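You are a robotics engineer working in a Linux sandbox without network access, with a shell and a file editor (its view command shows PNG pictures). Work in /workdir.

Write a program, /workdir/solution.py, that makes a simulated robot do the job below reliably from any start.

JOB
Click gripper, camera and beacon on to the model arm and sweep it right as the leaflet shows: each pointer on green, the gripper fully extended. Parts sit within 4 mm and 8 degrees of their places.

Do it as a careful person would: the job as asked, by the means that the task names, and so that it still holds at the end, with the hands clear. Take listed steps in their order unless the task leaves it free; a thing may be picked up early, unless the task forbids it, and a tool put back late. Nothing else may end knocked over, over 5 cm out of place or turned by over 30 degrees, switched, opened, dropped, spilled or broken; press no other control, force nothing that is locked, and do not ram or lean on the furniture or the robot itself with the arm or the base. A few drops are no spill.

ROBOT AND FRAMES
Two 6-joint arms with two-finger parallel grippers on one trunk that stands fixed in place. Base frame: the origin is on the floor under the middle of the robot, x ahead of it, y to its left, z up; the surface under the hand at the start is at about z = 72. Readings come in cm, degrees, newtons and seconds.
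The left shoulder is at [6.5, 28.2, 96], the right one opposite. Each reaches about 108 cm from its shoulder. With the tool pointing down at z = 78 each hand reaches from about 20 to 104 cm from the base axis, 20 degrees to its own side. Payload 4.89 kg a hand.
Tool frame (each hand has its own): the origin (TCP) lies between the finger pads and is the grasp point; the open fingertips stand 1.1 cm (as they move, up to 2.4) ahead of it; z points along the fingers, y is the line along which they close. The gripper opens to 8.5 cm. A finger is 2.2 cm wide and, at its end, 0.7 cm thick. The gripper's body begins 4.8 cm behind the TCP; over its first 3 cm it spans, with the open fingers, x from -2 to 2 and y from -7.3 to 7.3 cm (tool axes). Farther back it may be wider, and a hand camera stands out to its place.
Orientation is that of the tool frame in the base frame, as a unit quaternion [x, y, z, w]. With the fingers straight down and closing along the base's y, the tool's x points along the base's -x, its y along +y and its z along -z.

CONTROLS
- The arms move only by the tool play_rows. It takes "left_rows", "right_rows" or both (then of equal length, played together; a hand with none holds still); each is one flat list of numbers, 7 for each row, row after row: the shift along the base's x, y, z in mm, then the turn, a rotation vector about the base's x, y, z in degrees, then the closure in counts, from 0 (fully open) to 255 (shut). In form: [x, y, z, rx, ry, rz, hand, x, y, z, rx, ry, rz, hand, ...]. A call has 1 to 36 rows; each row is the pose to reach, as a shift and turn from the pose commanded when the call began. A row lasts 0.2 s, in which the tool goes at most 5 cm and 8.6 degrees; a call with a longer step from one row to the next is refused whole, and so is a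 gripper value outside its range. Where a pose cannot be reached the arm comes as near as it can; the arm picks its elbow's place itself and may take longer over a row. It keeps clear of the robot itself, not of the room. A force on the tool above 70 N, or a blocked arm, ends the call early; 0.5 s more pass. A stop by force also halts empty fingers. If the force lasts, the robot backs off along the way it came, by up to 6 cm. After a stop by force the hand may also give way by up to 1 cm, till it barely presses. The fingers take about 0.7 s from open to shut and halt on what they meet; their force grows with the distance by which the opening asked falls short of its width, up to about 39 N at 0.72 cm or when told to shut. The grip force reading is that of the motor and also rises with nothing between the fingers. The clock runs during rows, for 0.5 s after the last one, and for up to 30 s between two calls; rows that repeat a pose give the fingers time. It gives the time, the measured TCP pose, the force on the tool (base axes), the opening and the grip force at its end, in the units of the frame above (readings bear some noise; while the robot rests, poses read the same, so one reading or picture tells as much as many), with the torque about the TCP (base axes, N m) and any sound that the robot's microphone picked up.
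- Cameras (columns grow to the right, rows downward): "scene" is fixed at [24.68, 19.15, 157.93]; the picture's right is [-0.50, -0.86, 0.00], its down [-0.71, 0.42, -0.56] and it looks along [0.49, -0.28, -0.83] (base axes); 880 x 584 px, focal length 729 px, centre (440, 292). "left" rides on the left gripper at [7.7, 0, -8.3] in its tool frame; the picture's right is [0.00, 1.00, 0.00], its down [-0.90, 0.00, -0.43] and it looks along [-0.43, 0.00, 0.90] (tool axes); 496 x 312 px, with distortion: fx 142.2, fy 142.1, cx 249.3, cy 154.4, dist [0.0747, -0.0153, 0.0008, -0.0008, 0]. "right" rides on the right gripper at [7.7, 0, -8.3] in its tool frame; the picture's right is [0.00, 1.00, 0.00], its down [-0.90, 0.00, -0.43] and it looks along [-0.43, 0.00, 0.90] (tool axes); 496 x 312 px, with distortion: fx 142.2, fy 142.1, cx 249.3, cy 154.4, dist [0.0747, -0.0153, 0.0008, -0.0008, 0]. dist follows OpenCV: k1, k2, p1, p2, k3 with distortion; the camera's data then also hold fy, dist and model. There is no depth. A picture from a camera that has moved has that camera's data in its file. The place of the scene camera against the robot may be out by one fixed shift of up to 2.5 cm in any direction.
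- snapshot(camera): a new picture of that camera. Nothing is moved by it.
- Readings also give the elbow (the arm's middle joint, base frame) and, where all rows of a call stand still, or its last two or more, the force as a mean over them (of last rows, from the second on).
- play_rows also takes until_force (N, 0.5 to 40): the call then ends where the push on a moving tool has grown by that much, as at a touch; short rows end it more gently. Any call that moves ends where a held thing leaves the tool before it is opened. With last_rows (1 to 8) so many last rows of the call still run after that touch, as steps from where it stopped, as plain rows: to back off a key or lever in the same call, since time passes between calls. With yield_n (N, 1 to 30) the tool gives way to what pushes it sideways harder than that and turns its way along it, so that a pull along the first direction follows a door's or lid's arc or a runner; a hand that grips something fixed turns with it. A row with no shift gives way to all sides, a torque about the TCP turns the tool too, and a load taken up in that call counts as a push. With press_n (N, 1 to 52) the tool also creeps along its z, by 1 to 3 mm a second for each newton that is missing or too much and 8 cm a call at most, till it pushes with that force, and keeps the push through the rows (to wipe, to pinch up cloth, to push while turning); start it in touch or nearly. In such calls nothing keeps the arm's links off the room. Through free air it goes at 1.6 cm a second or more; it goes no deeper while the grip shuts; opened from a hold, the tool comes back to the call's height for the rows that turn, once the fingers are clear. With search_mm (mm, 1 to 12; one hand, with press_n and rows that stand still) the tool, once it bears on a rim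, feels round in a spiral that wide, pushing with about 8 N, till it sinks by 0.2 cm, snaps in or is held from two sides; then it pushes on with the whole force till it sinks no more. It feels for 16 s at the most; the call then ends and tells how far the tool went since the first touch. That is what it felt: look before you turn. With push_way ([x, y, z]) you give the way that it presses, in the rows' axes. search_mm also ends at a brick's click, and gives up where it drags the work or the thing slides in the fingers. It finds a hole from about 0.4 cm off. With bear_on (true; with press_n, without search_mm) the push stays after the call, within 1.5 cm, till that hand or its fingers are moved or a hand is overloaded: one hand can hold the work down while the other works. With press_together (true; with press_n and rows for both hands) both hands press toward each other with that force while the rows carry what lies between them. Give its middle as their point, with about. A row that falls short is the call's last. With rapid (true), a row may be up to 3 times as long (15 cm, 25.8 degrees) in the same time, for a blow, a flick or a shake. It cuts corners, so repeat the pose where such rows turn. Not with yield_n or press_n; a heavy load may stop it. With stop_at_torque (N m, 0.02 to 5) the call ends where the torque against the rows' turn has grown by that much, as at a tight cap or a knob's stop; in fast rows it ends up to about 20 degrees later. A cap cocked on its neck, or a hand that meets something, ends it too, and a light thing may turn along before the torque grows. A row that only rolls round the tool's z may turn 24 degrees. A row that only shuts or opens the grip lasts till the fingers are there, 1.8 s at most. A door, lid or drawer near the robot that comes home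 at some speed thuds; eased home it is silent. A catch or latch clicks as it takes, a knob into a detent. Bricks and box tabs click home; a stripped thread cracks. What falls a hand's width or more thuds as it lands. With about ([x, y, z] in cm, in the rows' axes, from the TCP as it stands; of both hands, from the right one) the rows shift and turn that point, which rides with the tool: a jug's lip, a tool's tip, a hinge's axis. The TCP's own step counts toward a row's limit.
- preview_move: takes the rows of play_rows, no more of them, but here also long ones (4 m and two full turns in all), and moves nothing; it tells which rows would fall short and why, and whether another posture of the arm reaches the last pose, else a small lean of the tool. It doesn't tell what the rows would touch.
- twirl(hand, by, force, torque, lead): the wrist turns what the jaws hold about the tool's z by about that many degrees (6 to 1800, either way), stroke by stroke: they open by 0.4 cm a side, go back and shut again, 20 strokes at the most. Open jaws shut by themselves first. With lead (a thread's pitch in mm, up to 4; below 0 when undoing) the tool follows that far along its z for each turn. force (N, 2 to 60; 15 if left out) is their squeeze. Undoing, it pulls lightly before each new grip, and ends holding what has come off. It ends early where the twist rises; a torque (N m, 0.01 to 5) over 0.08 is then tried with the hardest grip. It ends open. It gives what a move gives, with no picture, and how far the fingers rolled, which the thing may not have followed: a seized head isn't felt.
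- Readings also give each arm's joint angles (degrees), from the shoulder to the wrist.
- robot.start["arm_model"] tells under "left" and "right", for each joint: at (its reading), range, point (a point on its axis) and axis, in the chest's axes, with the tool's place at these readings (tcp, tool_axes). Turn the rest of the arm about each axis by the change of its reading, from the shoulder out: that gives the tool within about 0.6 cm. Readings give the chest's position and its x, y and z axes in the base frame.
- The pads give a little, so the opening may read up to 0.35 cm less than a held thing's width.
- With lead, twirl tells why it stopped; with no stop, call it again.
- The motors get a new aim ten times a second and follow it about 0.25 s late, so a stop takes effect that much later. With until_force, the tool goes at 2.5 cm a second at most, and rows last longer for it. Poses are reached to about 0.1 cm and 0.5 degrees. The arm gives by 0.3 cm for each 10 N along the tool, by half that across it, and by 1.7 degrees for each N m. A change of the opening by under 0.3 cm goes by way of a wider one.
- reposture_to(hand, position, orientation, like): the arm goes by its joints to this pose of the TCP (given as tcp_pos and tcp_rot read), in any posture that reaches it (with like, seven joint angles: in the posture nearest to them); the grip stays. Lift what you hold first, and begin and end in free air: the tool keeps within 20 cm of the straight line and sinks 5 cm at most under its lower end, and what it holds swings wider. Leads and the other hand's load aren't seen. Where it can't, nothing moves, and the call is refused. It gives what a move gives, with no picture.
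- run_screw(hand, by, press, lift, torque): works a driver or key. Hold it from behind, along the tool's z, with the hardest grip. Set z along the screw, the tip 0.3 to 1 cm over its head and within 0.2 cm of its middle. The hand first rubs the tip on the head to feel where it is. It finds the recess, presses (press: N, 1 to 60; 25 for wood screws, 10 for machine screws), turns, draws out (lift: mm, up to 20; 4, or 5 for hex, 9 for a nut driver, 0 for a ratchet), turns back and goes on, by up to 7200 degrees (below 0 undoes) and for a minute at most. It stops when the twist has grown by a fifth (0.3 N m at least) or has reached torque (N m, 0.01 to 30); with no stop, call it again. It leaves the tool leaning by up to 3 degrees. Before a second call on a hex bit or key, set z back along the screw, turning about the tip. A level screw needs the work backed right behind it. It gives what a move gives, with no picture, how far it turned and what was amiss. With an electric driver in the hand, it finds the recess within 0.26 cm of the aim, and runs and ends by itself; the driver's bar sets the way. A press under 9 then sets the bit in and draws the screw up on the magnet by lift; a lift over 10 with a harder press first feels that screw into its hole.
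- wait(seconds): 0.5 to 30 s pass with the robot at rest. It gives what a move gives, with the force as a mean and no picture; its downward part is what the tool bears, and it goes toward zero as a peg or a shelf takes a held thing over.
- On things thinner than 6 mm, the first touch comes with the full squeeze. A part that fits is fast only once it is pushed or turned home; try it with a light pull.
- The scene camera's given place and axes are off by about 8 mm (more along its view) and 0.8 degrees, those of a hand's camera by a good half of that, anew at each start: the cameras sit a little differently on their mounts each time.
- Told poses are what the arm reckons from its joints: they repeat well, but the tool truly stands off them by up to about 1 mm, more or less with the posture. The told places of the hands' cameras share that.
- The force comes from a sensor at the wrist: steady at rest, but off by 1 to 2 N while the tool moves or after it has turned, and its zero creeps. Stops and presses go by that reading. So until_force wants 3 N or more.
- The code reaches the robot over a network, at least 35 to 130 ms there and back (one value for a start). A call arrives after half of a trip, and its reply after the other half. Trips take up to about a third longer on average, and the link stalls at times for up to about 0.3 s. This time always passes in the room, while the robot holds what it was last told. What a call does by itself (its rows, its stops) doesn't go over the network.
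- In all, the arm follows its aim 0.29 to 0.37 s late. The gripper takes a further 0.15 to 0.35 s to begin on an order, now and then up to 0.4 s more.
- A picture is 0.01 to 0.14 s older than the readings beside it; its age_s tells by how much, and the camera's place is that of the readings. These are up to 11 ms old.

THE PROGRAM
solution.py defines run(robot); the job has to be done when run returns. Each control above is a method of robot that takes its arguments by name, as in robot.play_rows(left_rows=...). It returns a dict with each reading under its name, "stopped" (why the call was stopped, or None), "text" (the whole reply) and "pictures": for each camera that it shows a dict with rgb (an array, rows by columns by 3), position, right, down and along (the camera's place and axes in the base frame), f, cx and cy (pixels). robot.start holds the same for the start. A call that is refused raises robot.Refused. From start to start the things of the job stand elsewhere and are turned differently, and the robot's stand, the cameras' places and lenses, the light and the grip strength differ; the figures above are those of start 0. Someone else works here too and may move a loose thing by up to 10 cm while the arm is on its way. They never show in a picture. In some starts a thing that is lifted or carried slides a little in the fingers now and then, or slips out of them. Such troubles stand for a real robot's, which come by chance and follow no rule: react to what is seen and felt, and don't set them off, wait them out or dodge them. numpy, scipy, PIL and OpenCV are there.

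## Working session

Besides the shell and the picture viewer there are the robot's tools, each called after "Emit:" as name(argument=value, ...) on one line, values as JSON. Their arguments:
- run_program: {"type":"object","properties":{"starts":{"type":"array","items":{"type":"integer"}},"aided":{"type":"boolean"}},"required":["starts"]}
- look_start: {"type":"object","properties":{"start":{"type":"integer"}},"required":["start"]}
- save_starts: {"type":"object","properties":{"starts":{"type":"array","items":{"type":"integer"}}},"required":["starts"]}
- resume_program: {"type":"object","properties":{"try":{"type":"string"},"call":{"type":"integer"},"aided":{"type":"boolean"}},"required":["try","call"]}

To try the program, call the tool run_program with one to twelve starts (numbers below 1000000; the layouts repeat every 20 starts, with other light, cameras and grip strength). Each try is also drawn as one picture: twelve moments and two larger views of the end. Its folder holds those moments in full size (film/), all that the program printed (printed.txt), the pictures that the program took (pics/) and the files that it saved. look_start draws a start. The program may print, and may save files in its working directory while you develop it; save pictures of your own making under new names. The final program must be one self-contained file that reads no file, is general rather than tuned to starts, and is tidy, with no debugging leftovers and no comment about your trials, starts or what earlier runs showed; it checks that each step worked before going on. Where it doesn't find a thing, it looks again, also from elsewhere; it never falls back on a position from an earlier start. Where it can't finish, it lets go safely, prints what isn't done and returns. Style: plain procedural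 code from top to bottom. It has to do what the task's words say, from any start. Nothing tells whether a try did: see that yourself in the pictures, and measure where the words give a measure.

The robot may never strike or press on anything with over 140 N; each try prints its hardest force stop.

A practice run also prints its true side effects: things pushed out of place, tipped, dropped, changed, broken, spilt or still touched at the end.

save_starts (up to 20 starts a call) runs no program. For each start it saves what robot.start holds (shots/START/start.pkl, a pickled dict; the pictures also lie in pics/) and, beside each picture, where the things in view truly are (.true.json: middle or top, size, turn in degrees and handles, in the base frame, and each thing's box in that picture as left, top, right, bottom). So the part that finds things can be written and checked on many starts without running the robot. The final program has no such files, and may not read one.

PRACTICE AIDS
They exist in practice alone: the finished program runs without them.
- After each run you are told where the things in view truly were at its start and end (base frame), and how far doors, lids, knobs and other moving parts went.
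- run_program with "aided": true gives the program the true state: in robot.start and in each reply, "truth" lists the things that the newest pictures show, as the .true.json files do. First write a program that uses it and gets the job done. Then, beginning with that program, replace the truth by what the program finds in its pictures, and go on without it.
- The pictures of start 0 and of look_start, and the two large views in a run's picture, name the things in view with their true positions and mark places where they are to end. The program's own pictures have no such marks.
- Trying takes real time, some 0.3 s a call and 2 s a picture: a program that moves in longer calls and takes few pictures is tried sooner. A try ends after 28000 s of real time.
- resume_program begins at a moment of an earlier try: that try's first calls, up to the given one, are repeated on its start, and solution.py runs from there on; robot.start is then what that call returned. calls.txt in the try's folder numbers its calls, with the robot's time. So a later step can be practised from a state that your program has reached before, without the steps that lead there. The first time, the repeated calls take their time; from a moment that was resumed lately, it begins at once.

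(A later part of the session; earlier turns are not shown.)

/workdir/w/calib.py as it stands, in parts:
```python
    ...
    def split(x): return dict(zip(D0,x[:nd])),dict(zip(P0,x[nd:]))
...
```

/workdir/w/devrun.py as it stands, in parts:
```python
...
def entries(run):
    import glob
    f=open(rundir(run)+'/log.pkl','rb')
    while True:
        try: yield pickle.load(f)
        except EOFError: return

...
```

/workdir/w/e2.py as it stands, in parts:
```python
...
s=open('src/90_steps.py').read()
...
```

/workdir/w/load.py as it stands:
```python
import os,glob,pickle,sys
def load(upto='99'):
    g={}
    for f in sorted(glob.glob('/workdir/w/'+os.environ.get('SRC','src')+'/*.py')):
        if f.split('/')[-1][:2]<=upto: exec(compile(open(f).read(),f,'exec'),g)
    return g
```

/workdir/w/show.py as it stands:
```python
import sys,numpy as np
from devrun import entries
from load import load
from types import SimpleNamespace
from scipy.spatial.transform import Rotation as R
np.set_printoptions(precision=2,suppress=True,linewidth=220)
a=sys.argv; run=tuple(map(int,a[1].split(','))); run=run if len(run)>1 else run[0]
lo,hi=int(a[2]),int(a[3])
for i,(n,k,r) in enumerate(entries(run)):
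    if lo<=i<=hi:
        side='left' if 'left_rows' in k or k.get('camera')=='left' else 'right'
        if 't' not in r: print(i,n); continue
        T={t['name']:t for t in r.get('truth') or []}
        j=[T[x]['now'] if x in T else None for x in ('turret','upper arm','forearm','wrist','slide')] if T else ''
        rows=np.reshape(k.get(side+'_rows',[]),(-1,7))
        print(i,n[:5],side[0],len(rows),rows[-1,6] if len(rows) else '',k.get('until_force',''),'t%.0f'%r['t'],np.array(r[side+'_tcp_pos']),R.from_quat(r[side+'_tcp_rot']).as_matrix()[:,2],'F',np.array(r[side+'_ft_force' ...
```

Emit:
run_program(starts=[31,32,33,35,36,38], aided=true)

```text
start 31: the program ran to its end; ended at 1455 s after 578 calls; force stops 0; side effects: none; picture: runs/024_start31/film.png
truly, at the start (base frame, cm): beacon middle [76.2, 19.7, 73.9], turned -144.0 degrees; model gripper middle [56.0, -16.0, 74.2], turned -1.0 degrees; model camera middle [67.4, -1.5, 73.9], turned 104.0 degrees; turret middle [72.5, -18.7, 81.0], turned to -45.0 degrees (shut -45.0, open 0.0); upper arm middle [77.8, -13.4, 82.5], turned to -90.0 degrees (shut -90.0, open 45.0); parts block middle [69.6, 4.9, 72.6], turned -82.0 degrees; slide middle [85.2, -6.0, 86.9], slid to -0.0 (shut 0.0, open 3.0); wrist middle [85.8, -5.4, 84.7], turned to 90.0 degrees (shut -30.0, open 90.0); forearm middle [84.0, -7.2, 82.5], turned to -0.0 degrees (shut 0.0, open 110.0)
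truly, at the end (base frame, cm): beacon middle [67.7, -14.2, 75.1], turned -72.0 degrees; model gripper middle [72.4, -38.3, 93.3], turned 0.0 degrees; model camera middle [72.4, -33.2, 97.7], turned 0.0 degrees; wrist middle [72.4, -31.0, 96.0], turned to 44.2 degrees (shut -30.0, open 90.0); forearm middle [72.5, -27.2, 95.0], turned to 44.9 degrees (shut 0.0, open 110.0); slide middle [72.4, -35.8, 94.0], slid to 3.0 (shut 0.0, open 3.0); upper arm middle [72.5, -20.7, 89.7], turned to 15.7 degrees (shut -90.0, open 45.0); turret middle [72.5, -18.7, 81.0], turned to -0.3 degrees (shut -45.0, open 0.0)
truly, parts that move: turret turns from -45 (shut) to 0 (open) degrees: -45 at the start, -45 to 0 on the way, -0.3 at the end; upper arm turns from -90 (shut) to 45 (open) degrees: -90 at the start, -90 to 15.7 on the way, 15.7 at the end; slide slides from 0 (shut) to 30 (open) mm: -0 at the start, -0 to 30 on the way, 30 at the end; wrist turns from -30 (shut) to 90 (open) degrees: 90 at the start, 44.2 to 90 on the way, 44.2 at the end; forearm turns from 0 (shut) to 110 (open) degrees: -0 at the start, -0 to 46.7 on the way, 44.9 at the end
lt4
[204]   there False 0.22 d[-0.09 -0.11  0.04] dyaw-2 tilt1/0
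[204] pick camera False right w 2.17 3.84 tilt4
[210] shift camera False right [87.21 -3.92 84.64]
[227] turret r [-13.2  -0.2   0.1  90.5  -0. ]
[234]   not at [87.21 -3.92 84.64]
[240]   on seat? camera True 0.68
   [251] 14 (left hand): the force on the tool changed by as muc 
[253] set_down [60.03  8.   72.09]
[253] shift camera True left [60.14  7.99 72.14]
[269] turret l [-44.6  -0.3   0.5  89.7   0.1]
[275] locate camera 0.48 d[ 0.02 -0.05 -0.07] dyaw-2 tilt1/0
[285] pick camera True right w 2.17 2.2 tilt4
   [296]  snap
[296] push 0.0 right [ 0.09  0.07 -0.12] Fz [0.6, 3.6, 4.5, 5.4, 5.9] F [0.6 1.2 5.9]
[312] locate beacon 0.51 d[ 0.02 -0.01  0.06] dyaw-36 tilt1/0
[317]   there True 0.26 d[ 0.02 -0.02  0.07] dyaw-36 tilt1/0
[319] pick beacon True left w 2.13 2.16 tilt4
[322] TEST DROP beacon way [76.22 15.52 83.65] 0.0
[322]   travel failed left [ 67.53 -14.13  80.73] [76.22 15.52 83.65]
[335] locate beacon 0.46 d[ 0.03 -0.01  0.03] dyaw74 tilt90/94
[340]   there False 0.11 d[ 0.05 -0.01  0.05] dyaw74 tilt90/94
[341] pick beacon False left w 2.13 3.8 tilt47
[347] locate beacon 0.44 d[ 0.06 -0.01  0.03] dyaw75 tilt91/94
[353]   there False 0.1 d[ 0.07 -0.01  0.05] dyaw75 tilt91/94
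[354] pick beacon False left w 2.13 3.76 tilt47
[368] locate beacon 0.46 d[ 0.05 -0.02  0.  ] dyaw75 tilt91/94
[373]   there False 0.19 d[0.08 0.   0.01] dyaw75 tilt91/94
[374] pick beacon False left w 2.13 3.8 tilt68
[380] locate beacon 0.45 d[ 0.05  0.01 -0.  ] dyaw77 tilt91/94
   [390] 14 (right hand): the force on the tool changed by as mu 
[392] set_down [61.91  8.   73.12]
[392] shift beacon True right [61.81  7.97 73.13]
[399] locate beacon 0.54 d[-0.06  0.03  0.09] dyaw11 tilt92/94
   [407] 13 (right hand): the force on the tool changed by as mu 
[409] set_down [61.91 -0.   73.25]
[409] shift beacon True right [61.89  0.01 73.21]
[415] locate beacon 0.56 d[-0.09 -0.07  0.11] dyaw88 tilt90/94
[426] set_down [61.92 -0.   73.19]
[426] shift beacon True right [61.92  0.04 73.16]
[442] pick beacon True left w 2.13 2.08 tilt35
   [452]  snap
[477] turret l [-0.2 -0.2  0.5 89.7  0.1]
[497] elbow l [-0.2 -0.2 47.4 88.9 -0.1]
[515] wrist l [-0.4  0.1 45.  44.6  0.1]
[537] shoulder r [ -0.5 104.9  44.5  44.8  -0.1]
[553] slide r [ -0.1 105.8  44.8  43.9   2.9]
[578] end db[-0.13 -0.03  0.  ] yaw-0.2 j[ -0.3 105.7  44.9  44.2   3. ] dj[ 0.06 -0.18  0.12 -0.54 -0.1 ] ['gripper', 'camera', 'beacon'] cpu 94
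Done.

start 32: the program ran to its end; ended at 1189 s after 467 calls; force stops 0; side effects: none; picture: runs/024_start32/film.png
truly, at the start (base frame, cm): beacon middle [60.3, 31.2, 73.9], turned 144.0 degrees; model gripper middle [56.5, 19.2, 74.2], turned -156.0 degrees; model camera middle [61.3, 24.1, 73.9], turned -157.0 degrees; turret middle [72.5, 1.3, 81.0], turned to -45.0 degrees (shut -45.0, open 0.0); upper arm middle [77.8, 6.6, 82.5], turned to -90.0 degrees (shut -90.0, open 45.0); slide middle [85.2, 14.0, 86.9], slid to -0.0 (shut 0.0, open 3.0); forearm middle [84.0, 12.8, 82.5], turned to -0.0 degrees (shut 0.0, open 110.0); wrist middle [85.8, 14.6, 84.7], turned to 90.0 degrees (shut -30.0, open 90.0); parts block middle [68.5, 27.3, 72.6], turned -90.0 degrees
truly, at the end (base frame, cm): beacon middle [67.7, 5.8, 75.1], turned 70.0 degrees; model gripper middle [72.5, -18.3, 93.3], turned -180.0 degrees; model camera middle [72.5, -13.1, 97.8], turned 0.0 degrees; slide middle [72.5, -15.8, 94.0], slid to 3.0 (shut 0.0, open 3.0); wrist middle [72.5, -11.0, 96.0], turned to 43.7 degrees (shut -30.0, open 90.0); forearm middle [72.5, -7.1, 95.0], turned to 45.4 degrees (shut 0.0, open 110.0); parts block middle [68.5, 27.3, 72.6], turned -90.0 degrees; upper arm middle [72.5, -0.7, 89.8], turned to 15.2 degrees (shut -90.0, open 45.0)
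truly, parts that move: turret turns from -45 (shut) to 0 (open) degrees: -45 at the start, -45 to 0 on the way, -0 at the end; upper arm turns from -90 (shut) to 45 (open) degrees: -90 at the start, -90 to 15.2 on the way, 15.2 at the end; slide slides from 0 (shut) to 30 (open) mm: -0 at the start, -0 to 30 on the way, 30 at the end; forearm turns from 0 (shut) to 110 (open) degrees: -0 at the start, -0 to 46 on the way, 45.4 at the end; wrist turns from -30 (shut) to 90 (open) degrees: 90 at the start, 43.7 to 90 on the way, 43.7 at the end
d[-0.01  0.05 -0.09] dyaw0 tilt1/0
[95] pick camera True left w 2.17 2.24 tilt4
   [97]  thud
[98] TEST DROP camera way [85.98 17.24 96.28] 0.0
[98]   travel failed left [87.41 16.33 91.44] [85.98 17.24 96.28]
[112] locate camera 0.49 d[-0.07  0.06 -0.03] dyaw55 tilt93/90
   [122] 13 (left hand): the force on the tool changed by as muc 
[124] set_down [59.89 -0.   73.15]
[124] shift camera True left [59.97  0.06 73.15]
[130] locate camera 0.5 d[-0.03  0.06 -0.05] dyaw79 tilt90/90
[139] pick camera True left w 1.95 2.0 tilt35
   [143] 14 (left hand): the force on the tool changed by as muc 
[145] set_down [58.   -0.   71.93]
[152] locate camera 0.44 d[-0.04  0.06 -0.1 ] dyaw0 tilt1/0
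[157]   there False 0.23 d[-0.05  0.04 -0.11] dyaw1 tilt1/0
[158] pick camera False left w 2.17 3.81 tilt4
[164] locate camera 0.5 d[-0.01  0.06 -0.1 ] dyaw1 tilt1/0
[169]   there True 0.25 d[-0.05  0.05 -0.1 ] dyaw1 tilt1/0
[171] pick camera True left w 2.17 2.2 tilt4
   [179]  snap
[199]   there True 0.27 d[-0.06 -0.06  0.02] dyaw40 tilt1/0
[201] pick beacon True left w 2.13 2.16 tilt4
[204] TEST DROP beacon way [65.   21.05 80.07] 0.0
[204]   travel failed left [67.59  5.82 80.74] [65.   21.05 80.07]
[217] locate beacon 0.47 d[-0.07  0.04 -0.03] dyaw3 tilt91/94
   [226] 13 (left hand): the force on the tool changed by as muc 
[228] set_down [59.91 -0.   73.12]
[228] shift beacon True left [59.94 -0.04 73.11]
[234] locate beacon 0.45 d[0.02 0.08 0.01] dyaw0 tilt92/94
   [242] 14 (left hand): the force on the tool changed by as muc 
[244] set_down [59.91 -0.   73.19]
[244] shift beacon True left [59.89  0.03 73.18]
[250] locate beacon 0.51 d[ 0.01  0.02 -0.01] dyaw6 tilt91/94
   [259] 14 (left hand): the force on the tool changed by as muc 
[261] set_down [59.91 -0.   73.12]
[261] shift beacon True left [59.94  0.   73.09]
[267] locate beacon 0.5 d[-0.    0.1  -0.01] dyaw11 tilt90/94
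[273]   there False 0.24 d[ 0.01  0.1  -0.  ] dyaw11 tilt90/94
[274] pick beacon False left w 2.13 3.72 tilt68
[280] locate beacon 0.46 d[ 0.03  0.11 -0.04] dyaw11 tilt92/94
[289] pick beacon True left w 2.13 2.11 tilt35
   [299]  snap
[326] turret l [-0.1 -0.3 -0.2 90.8  0.1]
[344] elbow l [ 0.5  1.  46.1 89.8 -0.1]
[363] wrist l [ 0.   0.5 45.3 44.6  0.1]
[402] shoulder l [  0.1 104.5  45.3  44.4   0. ]
[439] slide r [ -0.2 105.5  45.1  43.4   2.9]
[467] end db[0.14 0.03 0.01] yaw-0.2 j[ -0.  105.2  45.4  43.7   3. ] dj[-0.07  0.14 -0.02 -0.45 -0.13] ['gripper', 'camera', 'beacon'] cpu 93
Done.

start 33: the program ran to its end; ended at 1038 s after 426 calls; force stops 0; side effects: none; picture: runs/024_start33/film.png
truly, at the start (base frame, cm): beacon middle [83.1, 29.2, 73.9], turned -36.0 degrees; model gripper middle [60.6, 2.2, 74.2], turned 97.0 degrees; model camera middle [78.5, 19.9, 73.9], turned -79.0 degrees; parts block middle [73.5, 27.3, 72.6], turned -90.0 degrees; slide middle [90.2, 14.0, 86.9], slid to -0.0 (shut 0.0, open 3.0); wrist middle [90.8, 14.6, 84.7], turned to 90.0 degrees (shut -30.0, open 90.0); turret middle [77.5, 1.3, 81.0], turned to -45.0 degrees (shut -45.0, open 0.0); forearm middle [89.0, 12.8, 82.5], turned to -0.0 degrees (shut 0.0, open 110.0); upper arm middle [82.8, 6.6, 82.5], turned to -90.0 degrees (shut -90.0, open 45.0); arm leaflet middle [102.5, 18.0, 85.3], turned -107.0 degrees
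truly, at the end (base frame, cm): beacon middle [72.7, 5.8, 75.1], turned 27.0 degrees; model gripper middle [77.4, -18.3, 93.1], turned 0.0 degrees; model camera middle [77.4, -13.2, 97.7], turned 180.0 degrees; slide middle [77.4, -15.8, 93.8], slid to 3.0 (shut 0.0, open 3.0); wrist middle [77.4, -11.0, 96.0], turned to 44.7 degrees (shut -30.0, open 90.0); forearm middle [77.5, -7.2, 95.0], turned to 45.5 degrees (shut 0.0, open 110.0); parts block middle [73.4, 26.1, 72.6], turned -90.0 degrees
truly, parts that move: slide slides from 0 (shut) to 30 (open) mm: -0 at the start, -0 to 30 on the way, 30 at the end; wrist turns from -30 (shut) to 90 (open) degrees: 90 at the start, 44.7 to 90 on the way, 44.7 at the end; turret turns from -45 (shut) to 0 (open) degrees: -45 at the start, -45 to 0 on the way, -0.3 at the end; forearm turns from 0 (shut) to 110 (open) degrees: -0 at the start, -0 to 46.2 on the way, 45.5 at the end; upper arm turns from -90 (shut) to 45 (open) degrees: -90 at the start, -90 to 15.3 on the way, 15.3 at the end
[45] pick gripper True left w 2.96 3.0 tilt4
   [47]  thud
[48] TEST DROP gripper way [76.16  5.87 91.6 ] 0.0
[48]   travel failed left [90.13 14.13 94.4 ] [76.16  5.87 91.6 ]
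[77]   not at [76.22  5.74 71.99]
[84]   on seat? gripper False 0.11
[101] survey [107.33  17.77  85.62]
[117] pick gripper True left w 2.15 2.23 tilt60
[120]   hold [ 0.14  0.   -0.01] -0.2 d[-0.11 -0.06  0.41] dyaw-0 tilt2/1
[127] push 1.1535740711098916 left [-0.06  0.02  1.15] Fz [2.9, 3.3, 5.0, 6.3] F [0.5 0.7 6.3]
[135] push 1.1607288553982589 left [-0.05  0.02  1.16] Fz [1.5, 2.7, 4.4, 5.9] F [0.  0.4 5.9]
[143] push 1.1333697190928413 left [0.01 0.06 1.13] Fz [1.8, 3.4, 5.3, 6.4] F [-0.5  0.9  6.4]
[151] push 1.1037621173809427 left [-0.04  0.03  1.1 ] Fz [3.8, 4.2, 5.7, 7.7] F [ 0.5 -0.5  7.7]
   [159]  snap
[180] pick camera True left w 2.17 2.21 tilt8
   [183]  thud
[184] TEST DROP camera end [91.09 16.8  92.79] 0.0
[184]   travel failed left [92.15 16.06 91.52] [91.09 16.8  92.79]
   [207] 13 (left hand): the force on the tool changed by as muc 
[209] set_down [63.89 -0.   73.09]
[209] shift camera True left [63.9   0.07 73.13]
[224] pick camera True left w 1.95 1.99 tilt35
[230] set_down [62.   -0.   71.98]
[243] pick camera True left w 2.17 2.21 tilt8
   [252]  snap
[274] pick beacon True left w 2.13 2.16 tilt4
   [282]  snap
[308] turret l [-0.  -0.1  0.1 90.   0.1]
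[326] elbow l [-0.3  0.1 46.8 89.4 -0.1]
[343] wrist l [ 0.1  0.  45.2 45.8  0.1]
[383] shoulder l [ -0.3 104.5  45.1  45.3   0. ]
[402] slide r [ -0.4 105.4  45.2  44.7   2.9]
[426] end db[ 0.08  0.03 -0.04] yaw0.2 j[ -0.3 105.3  45.5  44.7   3. ] dj[ 0.02  0.21 -0.55  0.09 -0.05] ['gripper', 'camera', 'beacon'] cpu 66
Done.

start 35: the program ran to its end; ended at 1002 s after 398 calls; force stops 0; side effects: none; picture: runs/024_start35/film.png
truly, at the start (base frame, cm): beacon middle [72.0, 14.0, 73.9], turned -20.0 degrees; model gripper middle [47.9, -16.1, 74.2], turned 157.0 degrees; model camera middle [58.6, 2.5, 73.9], turned 13.0 degrees; turret middle [67.5, -13.7, 81.0], turned to -45.0 degrees (shut -45.0, open 0.0); parts block middle [63.5, 12.3, 72.6], turned -90.0 degrees; slide middle [80.2, -1.0, 86.9], slid to -0.0 (shut 0.0, open 3.0); wrist middle [80.8, -0.4, 84.7], turned to 90.0 degrees (shut -30.0, open 90.0); upper arm middle [72.8, -8.4, 82.5], turned to -90.0 degrees (shut -90.0, open 45.0); forearm middle [79.0, -2.2, 82.5], turned to -0.0 degrees (shut 0.0, open 110.0); arm leaflet middle [91.4, 13.0, 85.3], turned -75.0 degrees
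truly, at the end (base frame, cm): beacon middle [62.7, -9.2, 75.1], turned -19.0 degrees; model gripper middle [67.2, -33.0, 93.5], turned 179.0 degrees; wrist middle [67.3, -25.7, 96.3], turned to 46.5 degrees (shut -30.0, open 90.0); slide middle [67.3, -30.5, 94.2], slid to 3.0 (shut 0.0, open 3.0); forearm middle [67.4, -21.9, 95.2], turned to 44.3 degrees (shut 0.0, open 110.0); upper arm middle [67.5, -15.6, 89.8], turned to 14.5 degrees (shut -90.0, open 45.0); turret middle [67.5, -13.7, 81.0], turned to -0.8 degrees (shut -45.0, open 0.0); parts block middle [63.5, 12.3, 72.6], turned -90.0 degrees
truly, parts that move: turret turns from -45 (shut) to 0 (open) degrees: -45 at the start, -45 to 0 on the way, -0.8 at the end; slide slides from 0 (shut) to 30 (open) mm: -0 at the start, -0 to 30 on the way, 30 at the end; wrist turns from -30 (shut) to 90 (open) degrees: 90 at the start, 46.5 to 90 on the way, 46.5 at the end; upper arm turns from -90 (shut) to 45 (open) degrees: -90 at the start, -90 to 14.5 on the way, 14.5 at the end; forearm turns from 0 (shut) to 110 (open) degrees: -0 at the start, -0 to 45.7 on the way, 44.3 at the end
[61] pick gripper True right w 2.15 2.21 tilt0
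   [63]  thud, thud
[64] TEST DROP gripper end [71.53 -6.46 93.25] 0.0
[64]   travel failed right [80.05 -1.01 94.46] [71.53 -6.46 93.25]
[81]   not at [71.57 -6.45 72.02]
[87]   on seat? gripper False 0.04
[103] survey [95.55 14.71 85.72]
[118] pick gripper True right w 2.96 3.0 tilt60
[124] set_down [52.   -2.   72.07]
[139] pick gripper True right w 2.96 3.0 tilt0
   [149]  snap
[149] push 0.0 right [ 0.    0.03 -0.12] Fz [0.1, 1.5, -0.4, 2.5, 4.2] F [-0.4 -0.8  4.2]
[169] pick camera True right w 2.17 2.21 tilt0
   [172]  thud
[173] TEST DROP camera way [79.64  5.58 94.61] 0.0
[173]   travel failed right [82.22  1.31 91.27] [79.64  5.58 94.61]
[180] locate camera 0.49 d[-0.05  0.04  0.08] dyaw1 tilt91/90
   [188] 9 (right hand): the held thing left the tool; the comma thud
[188]   travel failed right [52.69 -8.71 78.4 ] [60.78 -2.79 94.49]
[188] set_down [53.34 -9.34 73.04]
[188] shift camera True right [60.86 -4.28 71.95]
[208] pick camera True right w 1.95 1.99 tilt60
[214] set_down [52.   -0.   71.95]
[227] pick camera True right w 2.17 2.21 tilt0
   [237]  snap
[259]   there True 0.28 d[-0.09  0.08  0.15] dyaw19 tilt1/0
[261] pick beacon True right w 2.13 2.13 tilt4
   [270]  snap
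[295] turret r [-0.1  0.1  0.2 90.1  0.1]
[314] elbow r [-0.2  0.2 46.4 89.8 -0. ]
[332] wrist r [ 0.4  0.3 44.3 47.2  0.2]
[355] shoulder r [ -1.8 104.   44.   46.4   0.1]
[372] slide r [ -0.6 104.6  44.   46.    2.9]
[398] end db[-0.11  0.05 -0.01] yaw-0.1 j[ -0.8 104.5  44.3  46.5   3. ] dj[ 0.37  0.25 -0.32 -0.36 -0.09] ['gripper', 'camera', 'beacon'] cpu 76
Done.

start 36: the program ran to its end; ended at 1040 s after 434 calls; force stops 0; side effects: none; picture: runs/024_start36/film.png
truly, at the start (base frame, cm): beacon middle [76.5, 23.7, 73.9], turned -138.0 degrees; model gripper middle [63.2, 7.6, 74.2], turned 41.0 degrees; model camera middle [65.2, 24.9, 73.9], turned -174.0 degrees; turret middle [77.5, -3.7, 81.0], turned to -45.0 degrees (shut -45.0, open 0.0); upper arm middle [82.8, 1.6, 82.5], turned to -90.0 degrees (shut -90.0, open 45.0); parts block middle [62.1, 23.2, 72.6], turned -58.0 degrees; slide middle [90.2, 9.0, 86.9], slid to -0.0 (shut 0.0, open 3.0); wrist middle [90.8, 9.6, 84.7], turned to 90.0 degrees (shut -30.0, open 90.0); forearm middle [89.0, 7.8, 82.5], turned to -0.0 degrees (shut 0.0, open 110.0); arm leaflet middle [108.1, 21.7, 85.3], turned -88.0 degrees
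truly, at the end (base frame, cm): beacon middle [72.7, 0.8, 75.1], turned 109.0 degrees; model gripper middle [77.4, -23.5, 93.3], turned -180.0 degrees; model camera middle [77.4, -18.3, 97.7], turned 180.0 degrees; slide middle [77.4, -20.9, 93.9], slid to 3.0 (shut 0.0, open 3.0); wrist middle [77.4, -16.1, 95.9], turned to 42.7 degrees (shut -30.0, open 90.0); parts block middle [62.1, 23.2, 72.6], turned -58.0 degrees; forearm middle [77.5, -12.3, 94.9], turned to 45.4 degrees (shut 0.0, open 110.0); upper arm middle [77.5, -5.8, 89.7], turned to 15.9 degrees (shut -90.0, open 45.0)
truly, parts that move: turret turns from -45 (shut) to 0 (open) degrees: -45 at the start, -45 to 0 on the way, -0.3 at the end; upper arm turns from -90 (shut) to 45 (open) degrees: -90 at the start, -90 to 15.9 on the way, 15.9 at the end; slide slides from 0 (shut) to 30 (open) mm: -0 at the start, -0 to 30 on the way, 30 at the end; wrist turns from -30 (shut) to 90 (open) degrees: 90 at the start, 42.7 to 90 on the way, 42.7 at the end; forearm turns from 0 (shut) to 110 (open) degrees: -0 at the start, -0 to 46.2 on the way, 45.4 at the end
[46] pick gripper True left w 2.96 3.0 tilt8
   [48]  thud
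[49] TEST DROP gripper way [83.93  7.63 92.58] 0.0
[49]   travel failed left [89.99  9.3  94.56] [83.93  7.63 92.58]
[64] pick gripper True left w 2.96 3.0 tilt35
   [74]  snap
[74] push 0.0 left [ 0.02  0.08 -0.09] Fz [-0.6, 2.0, 5.0, -0.3, 2.5] F [0.3 1.3 2.5]
[95] pick camera True left w 2.17 2.24 tilt12
   [97]  thud
[98] TEST DROP camera end [91.15 12.65 91.8 ] 0.0
[98]   travel failed left [92.29 11.43 91.56] [91.15 12.65 91.8 ]
[106]   not at [91.1  12.58 72.01]
[114]   on seat? camera False 0.09
[130] survey [115.91   3.32  85.71]
[162] pick camera True right w 2.17 2.2 tilt35
[168] set_down [62.   -2.   72.06]
[175] locate camera 0.53 d[ 0.02 -0.13  0.  ] dyaw-3 tilt1/0
[183] pick camera True left w 2.17 2.2 tilt12
   [193]  snap
[213]   not at [76.4  22.8  72.08]
[220]   on seat? beacon False 0.02
[236] survey [115.85   4.21  85.71]
[249] pick beacon True left w 2.13 2.12 tilt68
[255] set_down [62.   -0.   72.06]
[270] pick beacon True left w 2.13 2.16 tilt4
[276] TEST DROP beacon seat [72.63  1.05 82.44] 0.0
[284]   not at [72.77  0.97 72.04]
[291]   on seat? beacon True 0.64
[298] pick beacon True left w 2.13 2.16 tilt4
   [307]  snap
[331] turret l [ 0.  -0.3  0.5 89.9  0. ]
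[349] elbow l [-0.1  0.  46.5 89.7 -0.1]
[368] wrist l [ 0.4 -0.2 45.6 43.8  0.2]
[389] shoulder r [ -0.9 105.   45.2  44.1   0. ]
[407] slide r [  0.1 105.6  45.7  42.6   3. ]
[434] end db[ 0.03 -0.19  0.02] yaw-0.2 j[ -0.3 105.9  45.4  42.7   3. ] dj[ 0.32 -0.2   0.23 -0.23 -0.1 ] ['gripper', 'camera', 'beacon'] cpu 75
Done.

start 38: the program ran to its end; ended at 1863 s after 752 calls; force stops 0; side effects: arm bench tape measure tipped; arm bench tape measure was pushed out of place; picture: runs/024_start38/film.png
truly, at the start (base frame, cm): beacon middle [70.3, 28.6, 73.9], turned 47.0 degrees; model gripper middle [61.3, 12.2, 74.2], turned -154.0 degrees; model camera middle [81.2, 14.8, 73.9], turned 3.0 degrees; turret middle [72.5, -3.7, 81.0], turned to -45.0 degrees (shut -45.0, open 0.0); upper arm middle [77.8, 1.6, 82.5], turned to -90.0 degrees (shut -90.0, open 45.0); forearm middle [84.0, 7.8, 82.5], turned to -0.0 degrees (shut 0.0, open 110.0); slide middle [85.2, 9.0, 86.9], slid to -0.0 (shut 0.0, open 3.0); parts block middle [77.3, 13.8, 72.6], turned -109.0 degrees; wrist middle [85.8, 9.6, 84.7], turned to 90.0 degrees (shut -30.0, open 90.0)
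truly, at the end (base frame, cm): beacon middle [75.4, 28.8, 73.9], turned 50.0 degrees; model gripper middle [13.6, 11.0, 5.7], turned 72.0 degrees; model camera middle [79.4, 14.0, 73.3], turned 20.0 degrees
truly, parts that move: turret turns from -45 (shut) to 0 (open) degrees: -45 at the start, -45 to -45 on the way, -45 at the end; upper arm turns from -90 (shut) to 45 (open) degrees: -90 at the start, -90 to -90 on the way, -90 at the end; forearm turns from 0 (shut) to 110 (open) degrees: -0 at the start, -0 to -0 on the way, -0 at the end; slide slides from 0 (shut) to 30 (open) mm: -0 at the start, -0 to -0 on the way, -0 at the end; wrist turns from -30 (shut) to 90 (open) degrees: 90 at the start, 90 to 90 on the way, 90 at the end
[44] pick gripper True left w 2.96 3.0 tilt0
   [46]  thud
[47] TEST DROP gripper end [80.08  9.08 94.5 ] 0.0
[47]   travel failed left [85.26  8.93 94.3 ] [80.08  9.08 94.5 ]
   [62] 9 (left hand): the held thing left the tool; the comman thud, thud
[62]   travel failed left [57.84 -0.56 78.44] [58.38 -1.75 85.5 ]
[62] set_down [60.2  -0.   73.42]
[62] shift gripper True left [60.75 -1.26 71.97]
[108]   not at [60.75 -1.26 71.97]
[116]   on seat? gripper False 0.19
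[132] survey [99.86 18.4  85.74]
[161]   not at [77.6  13.6  72.09]
[170]   not at [104.   -50.8   72.09]
[187] survey [99.86 18.41 85.74]
[210]   not at [77.2  13.6  72.09]
[237]   not at [74.8  28.   72.09]
[246]   not at [104.   -50.8   72.09]
[263] survey [99.86 18.41 85.71]
[289]   not at [77.6  13.6  72.06]
[316]   not at [74.8  28.   72.06]
[325]   not at [104.   -50.8   72.06]
Stopped: the gripper is nowhere to be seen
[327] end db[-0.07  0.24  0.06] yaw-0.0 j[-45.   0.  -0.  90.  -0.] dj[ 0.21  0.15  0.16 -0.35  0.08] [] cpu 95
[343] survey [100.39  17.85  85.63]
[370]   not at [77.2  13.2  71.98]
[376]   on seat? gripper False 0.09
[392] survey [99.85 17.48 85.61]
[399]   not at [77.2  13.2  71.96]
[409]   not at [104.8  -51.6   71.96]
[426] survey [99.86 18.41 85.78]
[455]   not at [77.6  16.8  72.13]
[485]   not at [76.   11.2  72.13]
[507]   not at [102.4  -52.    72.13]
[524] survey [99.86 18.4  85.77]
[538]   not at [78.   16.8  72.12]
[564]   not at [76.   11.2  72.12]
[572]   not at [102.4  -52.    72.12]
Stopped: the gripper is nowhere to be seen
[574] end db[-0.1   0.24  0.12] yaw-0.2 j[-45.   0.  -0.  90.  -0.] dj[ 0.35  0.06  0.24 -0.31  0.06] [] cpu 166
[590] survey [99.85 17.47 85.63]
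[596]   not at [77.2  13.2  71.98]
[602]   on seat? gripper False 0.08
[618] survey [99.85 17.48 85.63]
[625]   not at [77.2  13.2  71.98]
[635]   not at [104.8  -51.6   71.98]
[651] survey [99.86 18.4  85.71]
[681]   not at [76.   11.2  72.06]
[694]   not at [78.   16.8  72.06]
[703]   not at [102.4  -52.    72.06]
[720] survey [99.86 18.41 85.77]
[727]   not at [77.2  14.   72.12]
[750]   not at [102.4  -52.    72.12]
Stopped: the gripper is nowhere to be seen
[752] end db[-0.1   0.24  0.12] yaw-0.2 j[-45.   0.  -0.  90.  -0.] dj[ 0.4   0.02  0.18 -0.28  0.07] [] cpu 213
Not done: the gripper is not clicked on; the camera is not clicked on; the beacon is not clicked on; the turret is not set; the elbow is not set; the wrist is not set; the shoulder is not set; the slide is not set
```

View /workdir/runs/024_start38/film.png

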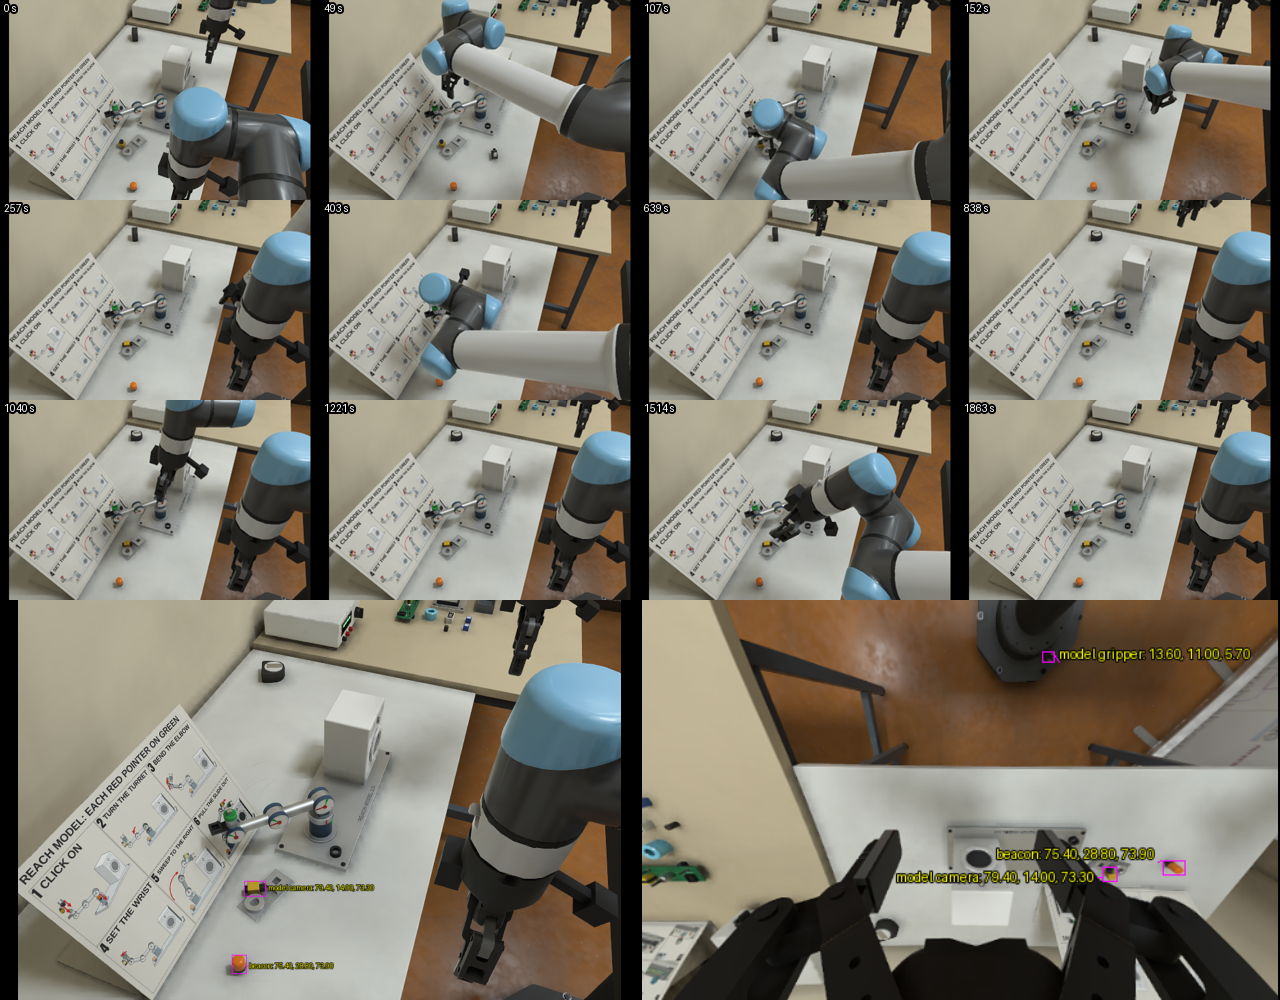

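```bash
cd /workdir/w && export OMP_NUM_THREADS=1 && python show.py 24,38 46 63 | cut -c1-190; python show.py 24,35 181 189 | cut -c1-190; python - <<'E'
from devrun import entries
for run,lo,hi in (((24,38),44,64),((24,35),176,192)):
  last={}
  for i,(n,k,r) in enumerate(entries(run)):
    for t in r.get('truth') or []:
        if t['name'] in ('model gripper','model camera','beacon','parts block') or 'tape' in t['name']:
            v=(t['centre'],t.get('yaw'),t.get('tilt'))
            if last.get(t['name'])!=v and (lo<=i<=hi or 'tape' in t['name']): print(run,i,t['name'],v,t['size'])
            last[t['name']]=v
    if i>hi and run[1]==35: break
E
```

```text
46 play_ l 5 134.0  t100 [80.08  9.08 94.5 ] [ 0.  0. -1.] F [-0.7  0.4  0.8] M [-0.06 -0.11  0.02] 4.08 0.1  thud [-45.0, -90.0, -0.0, 90.0, -0.0]
47 play_ l 5 255.0  t103 [80.08  9.08 94.5 ] [ 0.  0. -1.] F [-1.5  0.1  0.2] M [-0.02 -0.21 -0.01] 0.0 24.6   [-45.0, -90.0, -0.0, 90.0, -0.0]
48 play_ l 12 0.0  t106 [76.99 14.43 82.51] [ 0.22 -0.39 -0.89] F [ 0.7 -0.8  1.9] M [ 0.19  0.11 -0.02] 8.52 0.1   [-45.0, -90.0, -0.0, 90.0, -0.0]
49 snapshot
50 play_ l 26 0.0  t113 [74.12 11.5  83.7 ] [ 0.53 -0.18 -0.82] F [ 1.5 -1.3  1.3] M [0.19 0.21 0.05] 8.52 0.1   [-45.0, -90.0, -0.0, 90.0, -0.0]
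51 play_ l 15 0.0  t117 [75.47 10.31 78.58] [ 0.63 -0.13 -0.77] F [ 1.4 -1.3  2.6] M [0.21 0.29 0.1 ] 8.52 0.0   [-45.0, -90.0, -0.0, 90.0, -0.0]
52 snapshot
53 play_ l 7 0.0  t119 [77.21 11.28 79.44] [ 0.38 -0.28 -0.88] F [-0.1 -1.   1.3] M [ 0.2  -0.04  0.07] 8.52 0.0   [-45.0, -90.0, -0.0, 90.0, -0.0]
54 snapshot
55 play_ l 4 57.0  t125 [77.22 11.27 79.45] [ 0.38 -0.28 -0.88] F [ 0.2 -0.1  1. ] M [0.1  0.   0.03] 6.6 0.2   [-45.0, -90.0, -0.0, 90.0, -0.0]
56 play_ l 26 57.0  t132 [78.65 13.61 86.96] [ 0.28 -0.23 -0.93] F [ 0.1 -0.3  1.2] M [0.09 0.04 0.03] 6.6 0.0   [-45.0, -90.0, -0.0, 90.0, -0.0]
57 play_ l 19 57.0  t136 [80.27 13.62 79.66] [ 0.22 -0.21 -0.95] F [ 0.2 -0.4  1.5] M [0.09 0.08 0.  ] 6.6 0.1   [-45.0, -90.0, -0.0, 90.0, -0.0]
58 play_ l 11 57.0 6 t139 [81.38 12.57 74.91] [ 0.22 -0.21 -0.95] F [ 0.   0.3 -0.1] M [-0.02 -0.02  0.  ] 6.6 0.0   [-45.0, -90.0, -0.0, 90.0, -0.0]
59 play_ l 4 253.0  t141 [81.38 12.58 74.94] [ 0.22 -0.21 -0.95] F [-0.3  0.8 -0.5] M [-0.11 -0.08 -0.01] 4.59 38.1   [-45.0, -90.0, -0.0, 90.0, -0.0]
60 play_ l 9 253.0  t143 [81.33 12.59 78.46] [ 0.22 -0.21 -0.95] F [ 0.2 -0.8 -1.8] M [ 0.06 -0.05  0.01] 4.59 38.5   [-45.0, -90.0, -0.0, 90.0, -0.0]
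61 play_ l 26 253.0  t150 [61.95 -0.28 86.48] [ 0.07  0.2  -0.98] F [-1.6  0.6 -1.8] M [-0.01 -0.23 -0.03] 4.59 38.8   [-45.0, -90.0, -0.0, 90.0, -0.0]
62 play_ l 12 253.0  t152 [58.38 -1.75 85.5 ] [ 0.08  0.29 -0.95] F [-2.   1.3 -0.2] M [-0.13 -0.27 -0.08] 0.0 31.7 stopped in row 9 (left hand): the held t thud, thud [-45.0, -90.0, -0.0, 9
63 play_ l 10 0.0  t155 [60.68  0.78 80.03] [-0.01 -0.23 -0.97] F [-0.5  0.6 -1.6] M [-0.11 -0.11  0.06] 8.52 0.0   [-45.0, -90.0, -0.0, 90.0, -0.0]
181 play_ r 4 128.0  t446 [70.97  4.62 80.16] [ 0.83 -0.01 -0.56] F [ 2.5 10.5  9.3] M [-0.79  1.21 -1.29] 4.23 0.0   [-44.6, -90.0, -0.0, 89.8, -0.0]
182 play_ r 26 128.0  t452 [77.27  6.72 80.27] [ 0.53 -0.2  -0.83] F [0.4 4.1 4.5] M [-0.36  0.36 -0.33] 4.23 0.1   [-44.6, -90.0, -0.0, 89.8, -0.0]
183 play_ r 4 128.0  t454 [77.65  6.59 79.12] [ 0.52 -0.2  -0.83] F [0.  3.6 4.7] M [-0.29  0.33 -0.27] 4.23 0.2   [-44.6, -90.0, -0.0, 89.8, -0.0]
184 play_ r 12 128.0 6 t457 [80.22  5.61 74.99] [ 0.52 -0.2  -0.83] F [ 0.2  0.  -0.2] M [0.   0.01 0.  ] 4.23 0.2   [-44.6, -90.0, -0.0, 89.8, -0.0]
185 play_ r 4 253.0  t459 [80.22  5.61 74.98] [ 0.52 -0.2  -0.83] F [-0.2 -0.2  0. ] M [ 0.02 -0.02  0.02] 2.21 31.3   [-44.6, -90.0, -0.0, 89.8, -0.0]
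186 play_ r 9 253.0  t462 [80.24  5.64 78.47] [ 0.52 -0.2  -0.83] F [-0.2 -0.1 -0.3] M [ 0.01 -0.05  0.  ] 2.21 30.7   [-44.6, -90.0, -0.0, 89.8, -0.0]
187 play_ r 26 253.0  t469 [66.75 -0.72 90.93] [-0.02  0.06 -1.  ] F [4.1 4.7 2.7] M [-0.66  0.52  0.04] 2.21 30.7   [-44.6, -90.0, -0.0, 89.8, -0.0]
188 play_ r 26 253.0  t471 [60.78 -2.79 94.49] [-0.22  0.21 -0.95] F [5.4 5.4 3.8] M [-0.8   0.51  0.33] 0.0 24.1 stopped in row 9 (right hand): the held  thud [-44.6, -90.0, -0.0, 89.8, -0.
189 play_ r 10 0.0  t474 [60.89 -2.19 80.45] [ 0.   -0.24 -0.97] F [4.2 4.7 2.7] M [-0.51  0.51 -0.15] 8.51 0.1   [-44.6, -90.0, -0.0, 89.8, -0.0]
(24, 38) 44 model gripper ([61.3, 12.1, 77.7], -154.0, 0) [2.2, 3.0, 4.4]
(24, 38) 45 model gripper ([80.1, 9.1, 92.9], 155.0, 0) [2.2, 3.0, 4.4]
(24, 38) 46 model gripper ([81.7, 12.3, 73.5], 152.0, 90) [2.2, 3.0, 4.4]
(24, 38) 46 model camera ([81.4, 15.2, 73.9], 30.0, 0) [2.2, 2.0, 3.8]
(24, 38) 59 model gripper ([81.8, 12.3, 73.5], 151.0, 88) [2.2, 3.0, 4.4]
(24, 38) 59 model camera ([81.1, 14.9, 73.9], 21.0, 6) [2.2, 2.0, 3.8]
(24, 38) 60 model gripper ([81.8, 12.3, 77.0], 151.0, 88) [2.2, 3.0, 4.4]
(24, 38) 60 model camera ([79.4, 14.0, 73.3], 20.0, 90) [2.2, 2.0, 3.8]
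(24, 38) 61 model gripper ([62.0, 0.1, 85.0], -112.0, 83) [2.2, 3.0, 4.4]
(24, 38) 62 model gripper ([13.5, 11.0, 5.7], 101.0, 90) [2.2, 3.0, 4.4]
(24, 38) 63 model gripper ([13.6, 11.0, 5.7], 72.0, 90) [2.2, 3.0, 4.4]
(24, 38) 163 tape measure ([106.5, -54.7, 75.3], -65.0, 1) [7.2, 3.2, 6.7]
(24, 38) 168 tape measure ([106.4, -54.9, 75.3], -65.0, 1) [7.2, 3.2, 6.7]
(24, 38) 323 tape measure ([105.9, -55.5, 73.6], -68.0, 90) [7.2, 3.2, 6.7]
(24, 35) 186 model camera ([81.3, 5.3, 76.5], 69.0, 90) [2.2, 2.0, 3.8]
(24, 35) 187 model camera ([66.6, -0.8, 88.7], 160.0, 121) [2.2, 2.0, 3.8]
(24, 35) 188 model camera ([57.7, -0.3, 73.1], 128.0, 90) [2.2, 2.0, 3.8]
```

```bash
cd /workdir/w && export OMP_NUM_THREADS=1 && cat > clutter.py <<'E'
import glob,numpy as np,collections
from devrun import entries
seen={}
for d in sorted(glob.glob('/workdir/runs/0*')):
    n=d.split('/')[-1]; run=(int(n[:3]),int(n.split('start')[1]))
    if run[0] not in (17,18,19,21,23,24): continue
    T={}
    try:
        for i,(a,k,r) in enumerate(entries(run)):
            for t in r.get('truth') or []: T.setdefault(t['name'],t)
    except Exception as e: print(run,e)
    if 'turret' not in T: continue
    p=np.array(T['turret']['pivot'][:2])
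    o=[]
    for name,t in T.items():
        if name in('turret','upper arm','forearm','wrist','slide','model gripper','model camera','beacon','parts block'): continue
        if 'centre' not in t: o.append(name+'?'); continue
        c=np.array(t['centre']); 
        if c[2]>60: o.append('%s(%.0f,%.0f,h%.0f)'%(name[:14],*(c[:2]-p),c[2]+t['size'][2]/2-72))
    print(run,p,' '.join(o))
E
python clutter.py | cut -c1-260
```

```text
(17, 0) [ 72.5 -13.7] arm leaflet(24,24,h27)
(17, 17) [ 72.5 -13.7] arm leaflet(24,31,h27)
(17, 19) [ 77.5 -23.7] arm leaflet(25,23,h27)
(17, 4) [ 72.5 -13.7] arm leaflet(26,25,h27)
(18, 11) [ 72.5 -18.7] arm leaflet(26,32,h27)
(18, 12) [72.5  1.3] arm leaflet(26,29,h27) tape measure(34,-51,h7)
(18, 15) [ 67.5 -13.7] arm leaflet(24,27,h27) tape measure(34,-51,h7)
(18, 17) [ 72.5 -13.7] arm leaflet(24,31,h27)
(18, 19) [ 77.5 -23.7] arm leaflet(25,23,h27)
(18, 2) [77.5 -3.7] arm leaflet(31,23,h27)
(18, 3) [ 72.5 -13.7] arm leaflet(24,24,h27) tape measure(34,-51,h7)
(18, 7) [ 67.5 -18.7] arm leaflet(30,22,h27)
(19, 10) [77.5 -3.7] arm leaflet(30,27,h27)
(19, 13) [77.5  1.3] arm leaflet(25,17,h27)
(19, 14) [72.5 -3.7] arm leaflet(21,19,h27)
(19, 16) [77.5 -3.7] arm leaflet(31,25,h27)
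(19, 18) [72.5 -3.7] arm leaflet(23,21,h27)
(19, 5) [77.5 -3.7] arm leaflet(28,30,h27)
(19, 8) [72.5 -8.7] arm leaflet(25,24,h27)
(19, 9) [ 72.5 -13.7] arm leaflet(31,25,h27)
(21, 1) [67.5  1.3] arm leaflet(29,20,h27)
(21, 12) [72.5  1.3] arm leaflet(26,29,h27)
(21, 15) [ 67.5 -13.7] arm leaflet(24,27,h27) tape measure(34,-51,h7)
(21, 3) [ 72.5 -13.7] arm leaflet(24,24,h27)
(21, 6) [77.5 -3.7] arm leaflet(34,32,h27)
(21, 7) [ 67.5 -18.7] arm leaflet(30,22,h27) tape measure(34,-51,h7)
(23, 20) [ 72.5 -13.7] arm leaflet(24,24,h27)
(23, 21) [67.5  1.3] arm leaflet(29,20,h27)
(23, 25) [77.5 -3.7] arm leaflet(28,30,h27)
(23, 26) [77.5 -3.7] arm leaflet(34,32,h27)
(23, 27) [ 67.5 -18.7] arm leaflet(30,22,h27)
(23, 28) [72.5 -8.7] arm leaflet(25,24,h27)
(23, 29) [ 72.5 -13.7] arm leaflet(31,25,h27)
(23, 30) [77.5 -3.7] arm leaflet(30,27,h27)
(24, 31) [ 72.5 -18.7] arm leaflet(26,32,h27)
(24, 32) [72.5  1.3] arm leaflet(26,29,h27)
(24, 33) [77.5  1.3] arm leaflet(25,17,h27)
(24, 35) [ 67.5 -13.7] arm leaflet(24,27,h27)
(24, 36) [77.5 -3.7] arm leaflet(31,25,h27)
(24, 38) [72.5 -3.7] arm leaflet(23,21,h27) tape measure(34,-51,h7)
```

```bash
cd /workdir/w && export OMP_NUM_THREADS=1 && cat part.py | head -30; head -c 2500 ../runs/024_start31/printed.txt; echo; head -c 900 ../runs/024_start32/printed.txt
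```

```text
import sys,numpy as np
from devrun import entries
run=tuple(map(int,sys.argv[1].split(','))); name={'g':'model gripper','c':'model camera','b':'beacon'}[sys.argv[2]]; last=None
for i,(n,k,r) in enumerate(entries(run)):
    t={t['name']:t for t in r.get('truth') or []}.get(name)
    if t and int(sys.argv[3])<=i<=int(sys.argv[4]):
        s=(t['centre'],t['yaw'],t['tilt'])
        if s!=last: print(i,n,*s)
        last=s
[64] pick gripper True right w 2.96 3.0 tilt0
   [66]  thud
[67] TEST DROP gripper way [ 71.99 -11.11  89.95] 0.0
[67]   travel failed right [85.   -6.05 94.35] [ 71.99 -11.11  89.95]
[104] pick gripper True right w 2.96 3.0 tilt0
   [105] 9 (right hand): the held thing left the tool; the comma 
[105]   travel failed right [85.02 -6.06 94.37] [66.54 -2.45 84.1 ]
[126] pick gripper True left w 2.15 2.2 tilt60
   [136]  snap
[149] locate camera 0.45 d[ 0.05  0.02 -0.05] dyaw-1 tilt1/0
[157] pick camera True right w 2.17 2.2 tilt4
[163] TEST DROP camera seat [87.02 -4.03 92.96] 0.0
[173]   not at [87.21 -3.86 71.87]
[180]   on seat? camera True 0.58
[184]   there False 0.23 d[-0.05 -0.11  0.  ] dyaw-1 tilt1/0
[184] pick camera False right w 2.17 3.84 tilt4
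[194]   there False 0.22 d[-0.11 -0.11  0.04] dyaw-1 tilt1/0
[194] pick camera False right w 2.17 3.84 tilt4
[204]   there False 0.22 d[-0.09 -0.11  0.04] dyaw-2 tilt1/0
[204] pick camera False right w 2.17 3.84 tilt4
[210] shift camera False right [87.21 -3.92 84.64]
[227] turret r [-13.2  -0.2   0.1  90.5  -0. ]
[234]   not at [87.21 -3.92 84.64]
[240]   on seat? camera True 0.68
   [251] 14 (left hand): the force on the tool changed by as muc 
[253] set_down [60.03  8.   72.09]
[253] shift camera True left [60.14  7.99 72.14]
[269] turret l [-44.6  -0.3   0.5  89.7   0.1]
[275] locate camera 0.48 d[ 0.02 -0.05 -0.07] dyaw-2 tilt1/0
[285] pick camera True right w 2.17 2.2 tilt4
   [296]  snap
[296] push 0.0 right [ 0.09  0.07 -0.12] Fz [0.6, 3.6, 4.5, 5.4, 5.9] F [0.6 1.2 5.9]
[312] locate beacon 0.51 d[ 0.02 -0.01  0.06] dyaw-36 tilt1/0
[317]   there True 0.26 d[ 0.02 -0.02  0.07] dyaw-36 tilt1/0
[319] pick beacon True left w 2.13 2.16 tilt4
[322] TEST DROP beacon way [76.22 15.52 83.65] 0.0
[322]   travel failed left [ 67.53 -14.13  80.73] [76.22 15.52 83.65]
[335] locate beacon 0.46 d[ 0.03 -0.01  0.03] dyaw74 tilt90/94
[340]   there False 0.11 d[ 0.05 -0.01  0.05] dyaw74 tilt90/94
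[341] pick beacon False left w 2.13 3.8 tilt47
[347] locate beacon 0.44 d[ 0.06 -0.01  0.03] dyaw75 tilt91/94
[353]   there False 0.1 d[ 0.07 -0.01  0.05] dyaw75 tilt91/94
[354] pick beacon False left w 2.13 3.76 tilt47
[368] locate beacon 0.46 d[ 0.05 -0.02  0.  ] dyaw75 tilt91/94
[373]   there False 0.19 d[0.08 0.   0.01] dyaw75 tilt91/94
[374] pick beacon False left w 2.13 3.8 tilt68
[380] locate beacon 0.45 d[ 0.05  0.01 -0.  ] dyaw77 tilt91/94
   [390] 14 (right hand): the force on the tool changed by as mu 
[392] set_d
[46] pick gripper True left w 2.15 2.2 tilt0
   [48]  thud
[49] TEST DROP gripper end [80.9  14.76 93.57] 0.0
[49]   travel failed left [85.15 14.03 94.39] [80.9  14.76 93.57]
[64] pick gripper True left w 2.96 2.99 tilt25
   [73]  snap
[88] locate camera 0.48 d[ 0.    0.02 -0.07] dyaw1 tilt0/0
[93]   there True 0.32 d[-0.01  0.05 -0.09] dyaw0 tilt1/0
[95] pick camera True left w 2.17 2.24 tilt4
   [97]  thud
[98] TEST DROP camera way [85.98 17.24 96.28] 0.0
[98]   travel failed left [87.41 16.33 91.44] [85.98 17.24 96.28]
[112] locate camera 0.49 d[-0.07  0.06 -0.03] dyaw55 tilt93/90
   [122] 13 (left hand): the force on the tool changed by as muc 
[124] set_down [59.89 -0.   73.15]
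[124] shift camera True left [59.97  0.06 73.15]
[130] locate camera 0.5 d[-0.03  0.06 -0.05] dyaw79 tilt90/90
[139] pick camera True left w 1.95 2.0 tilt35
   [143] 14 (left hand): the force on the tool cha
```

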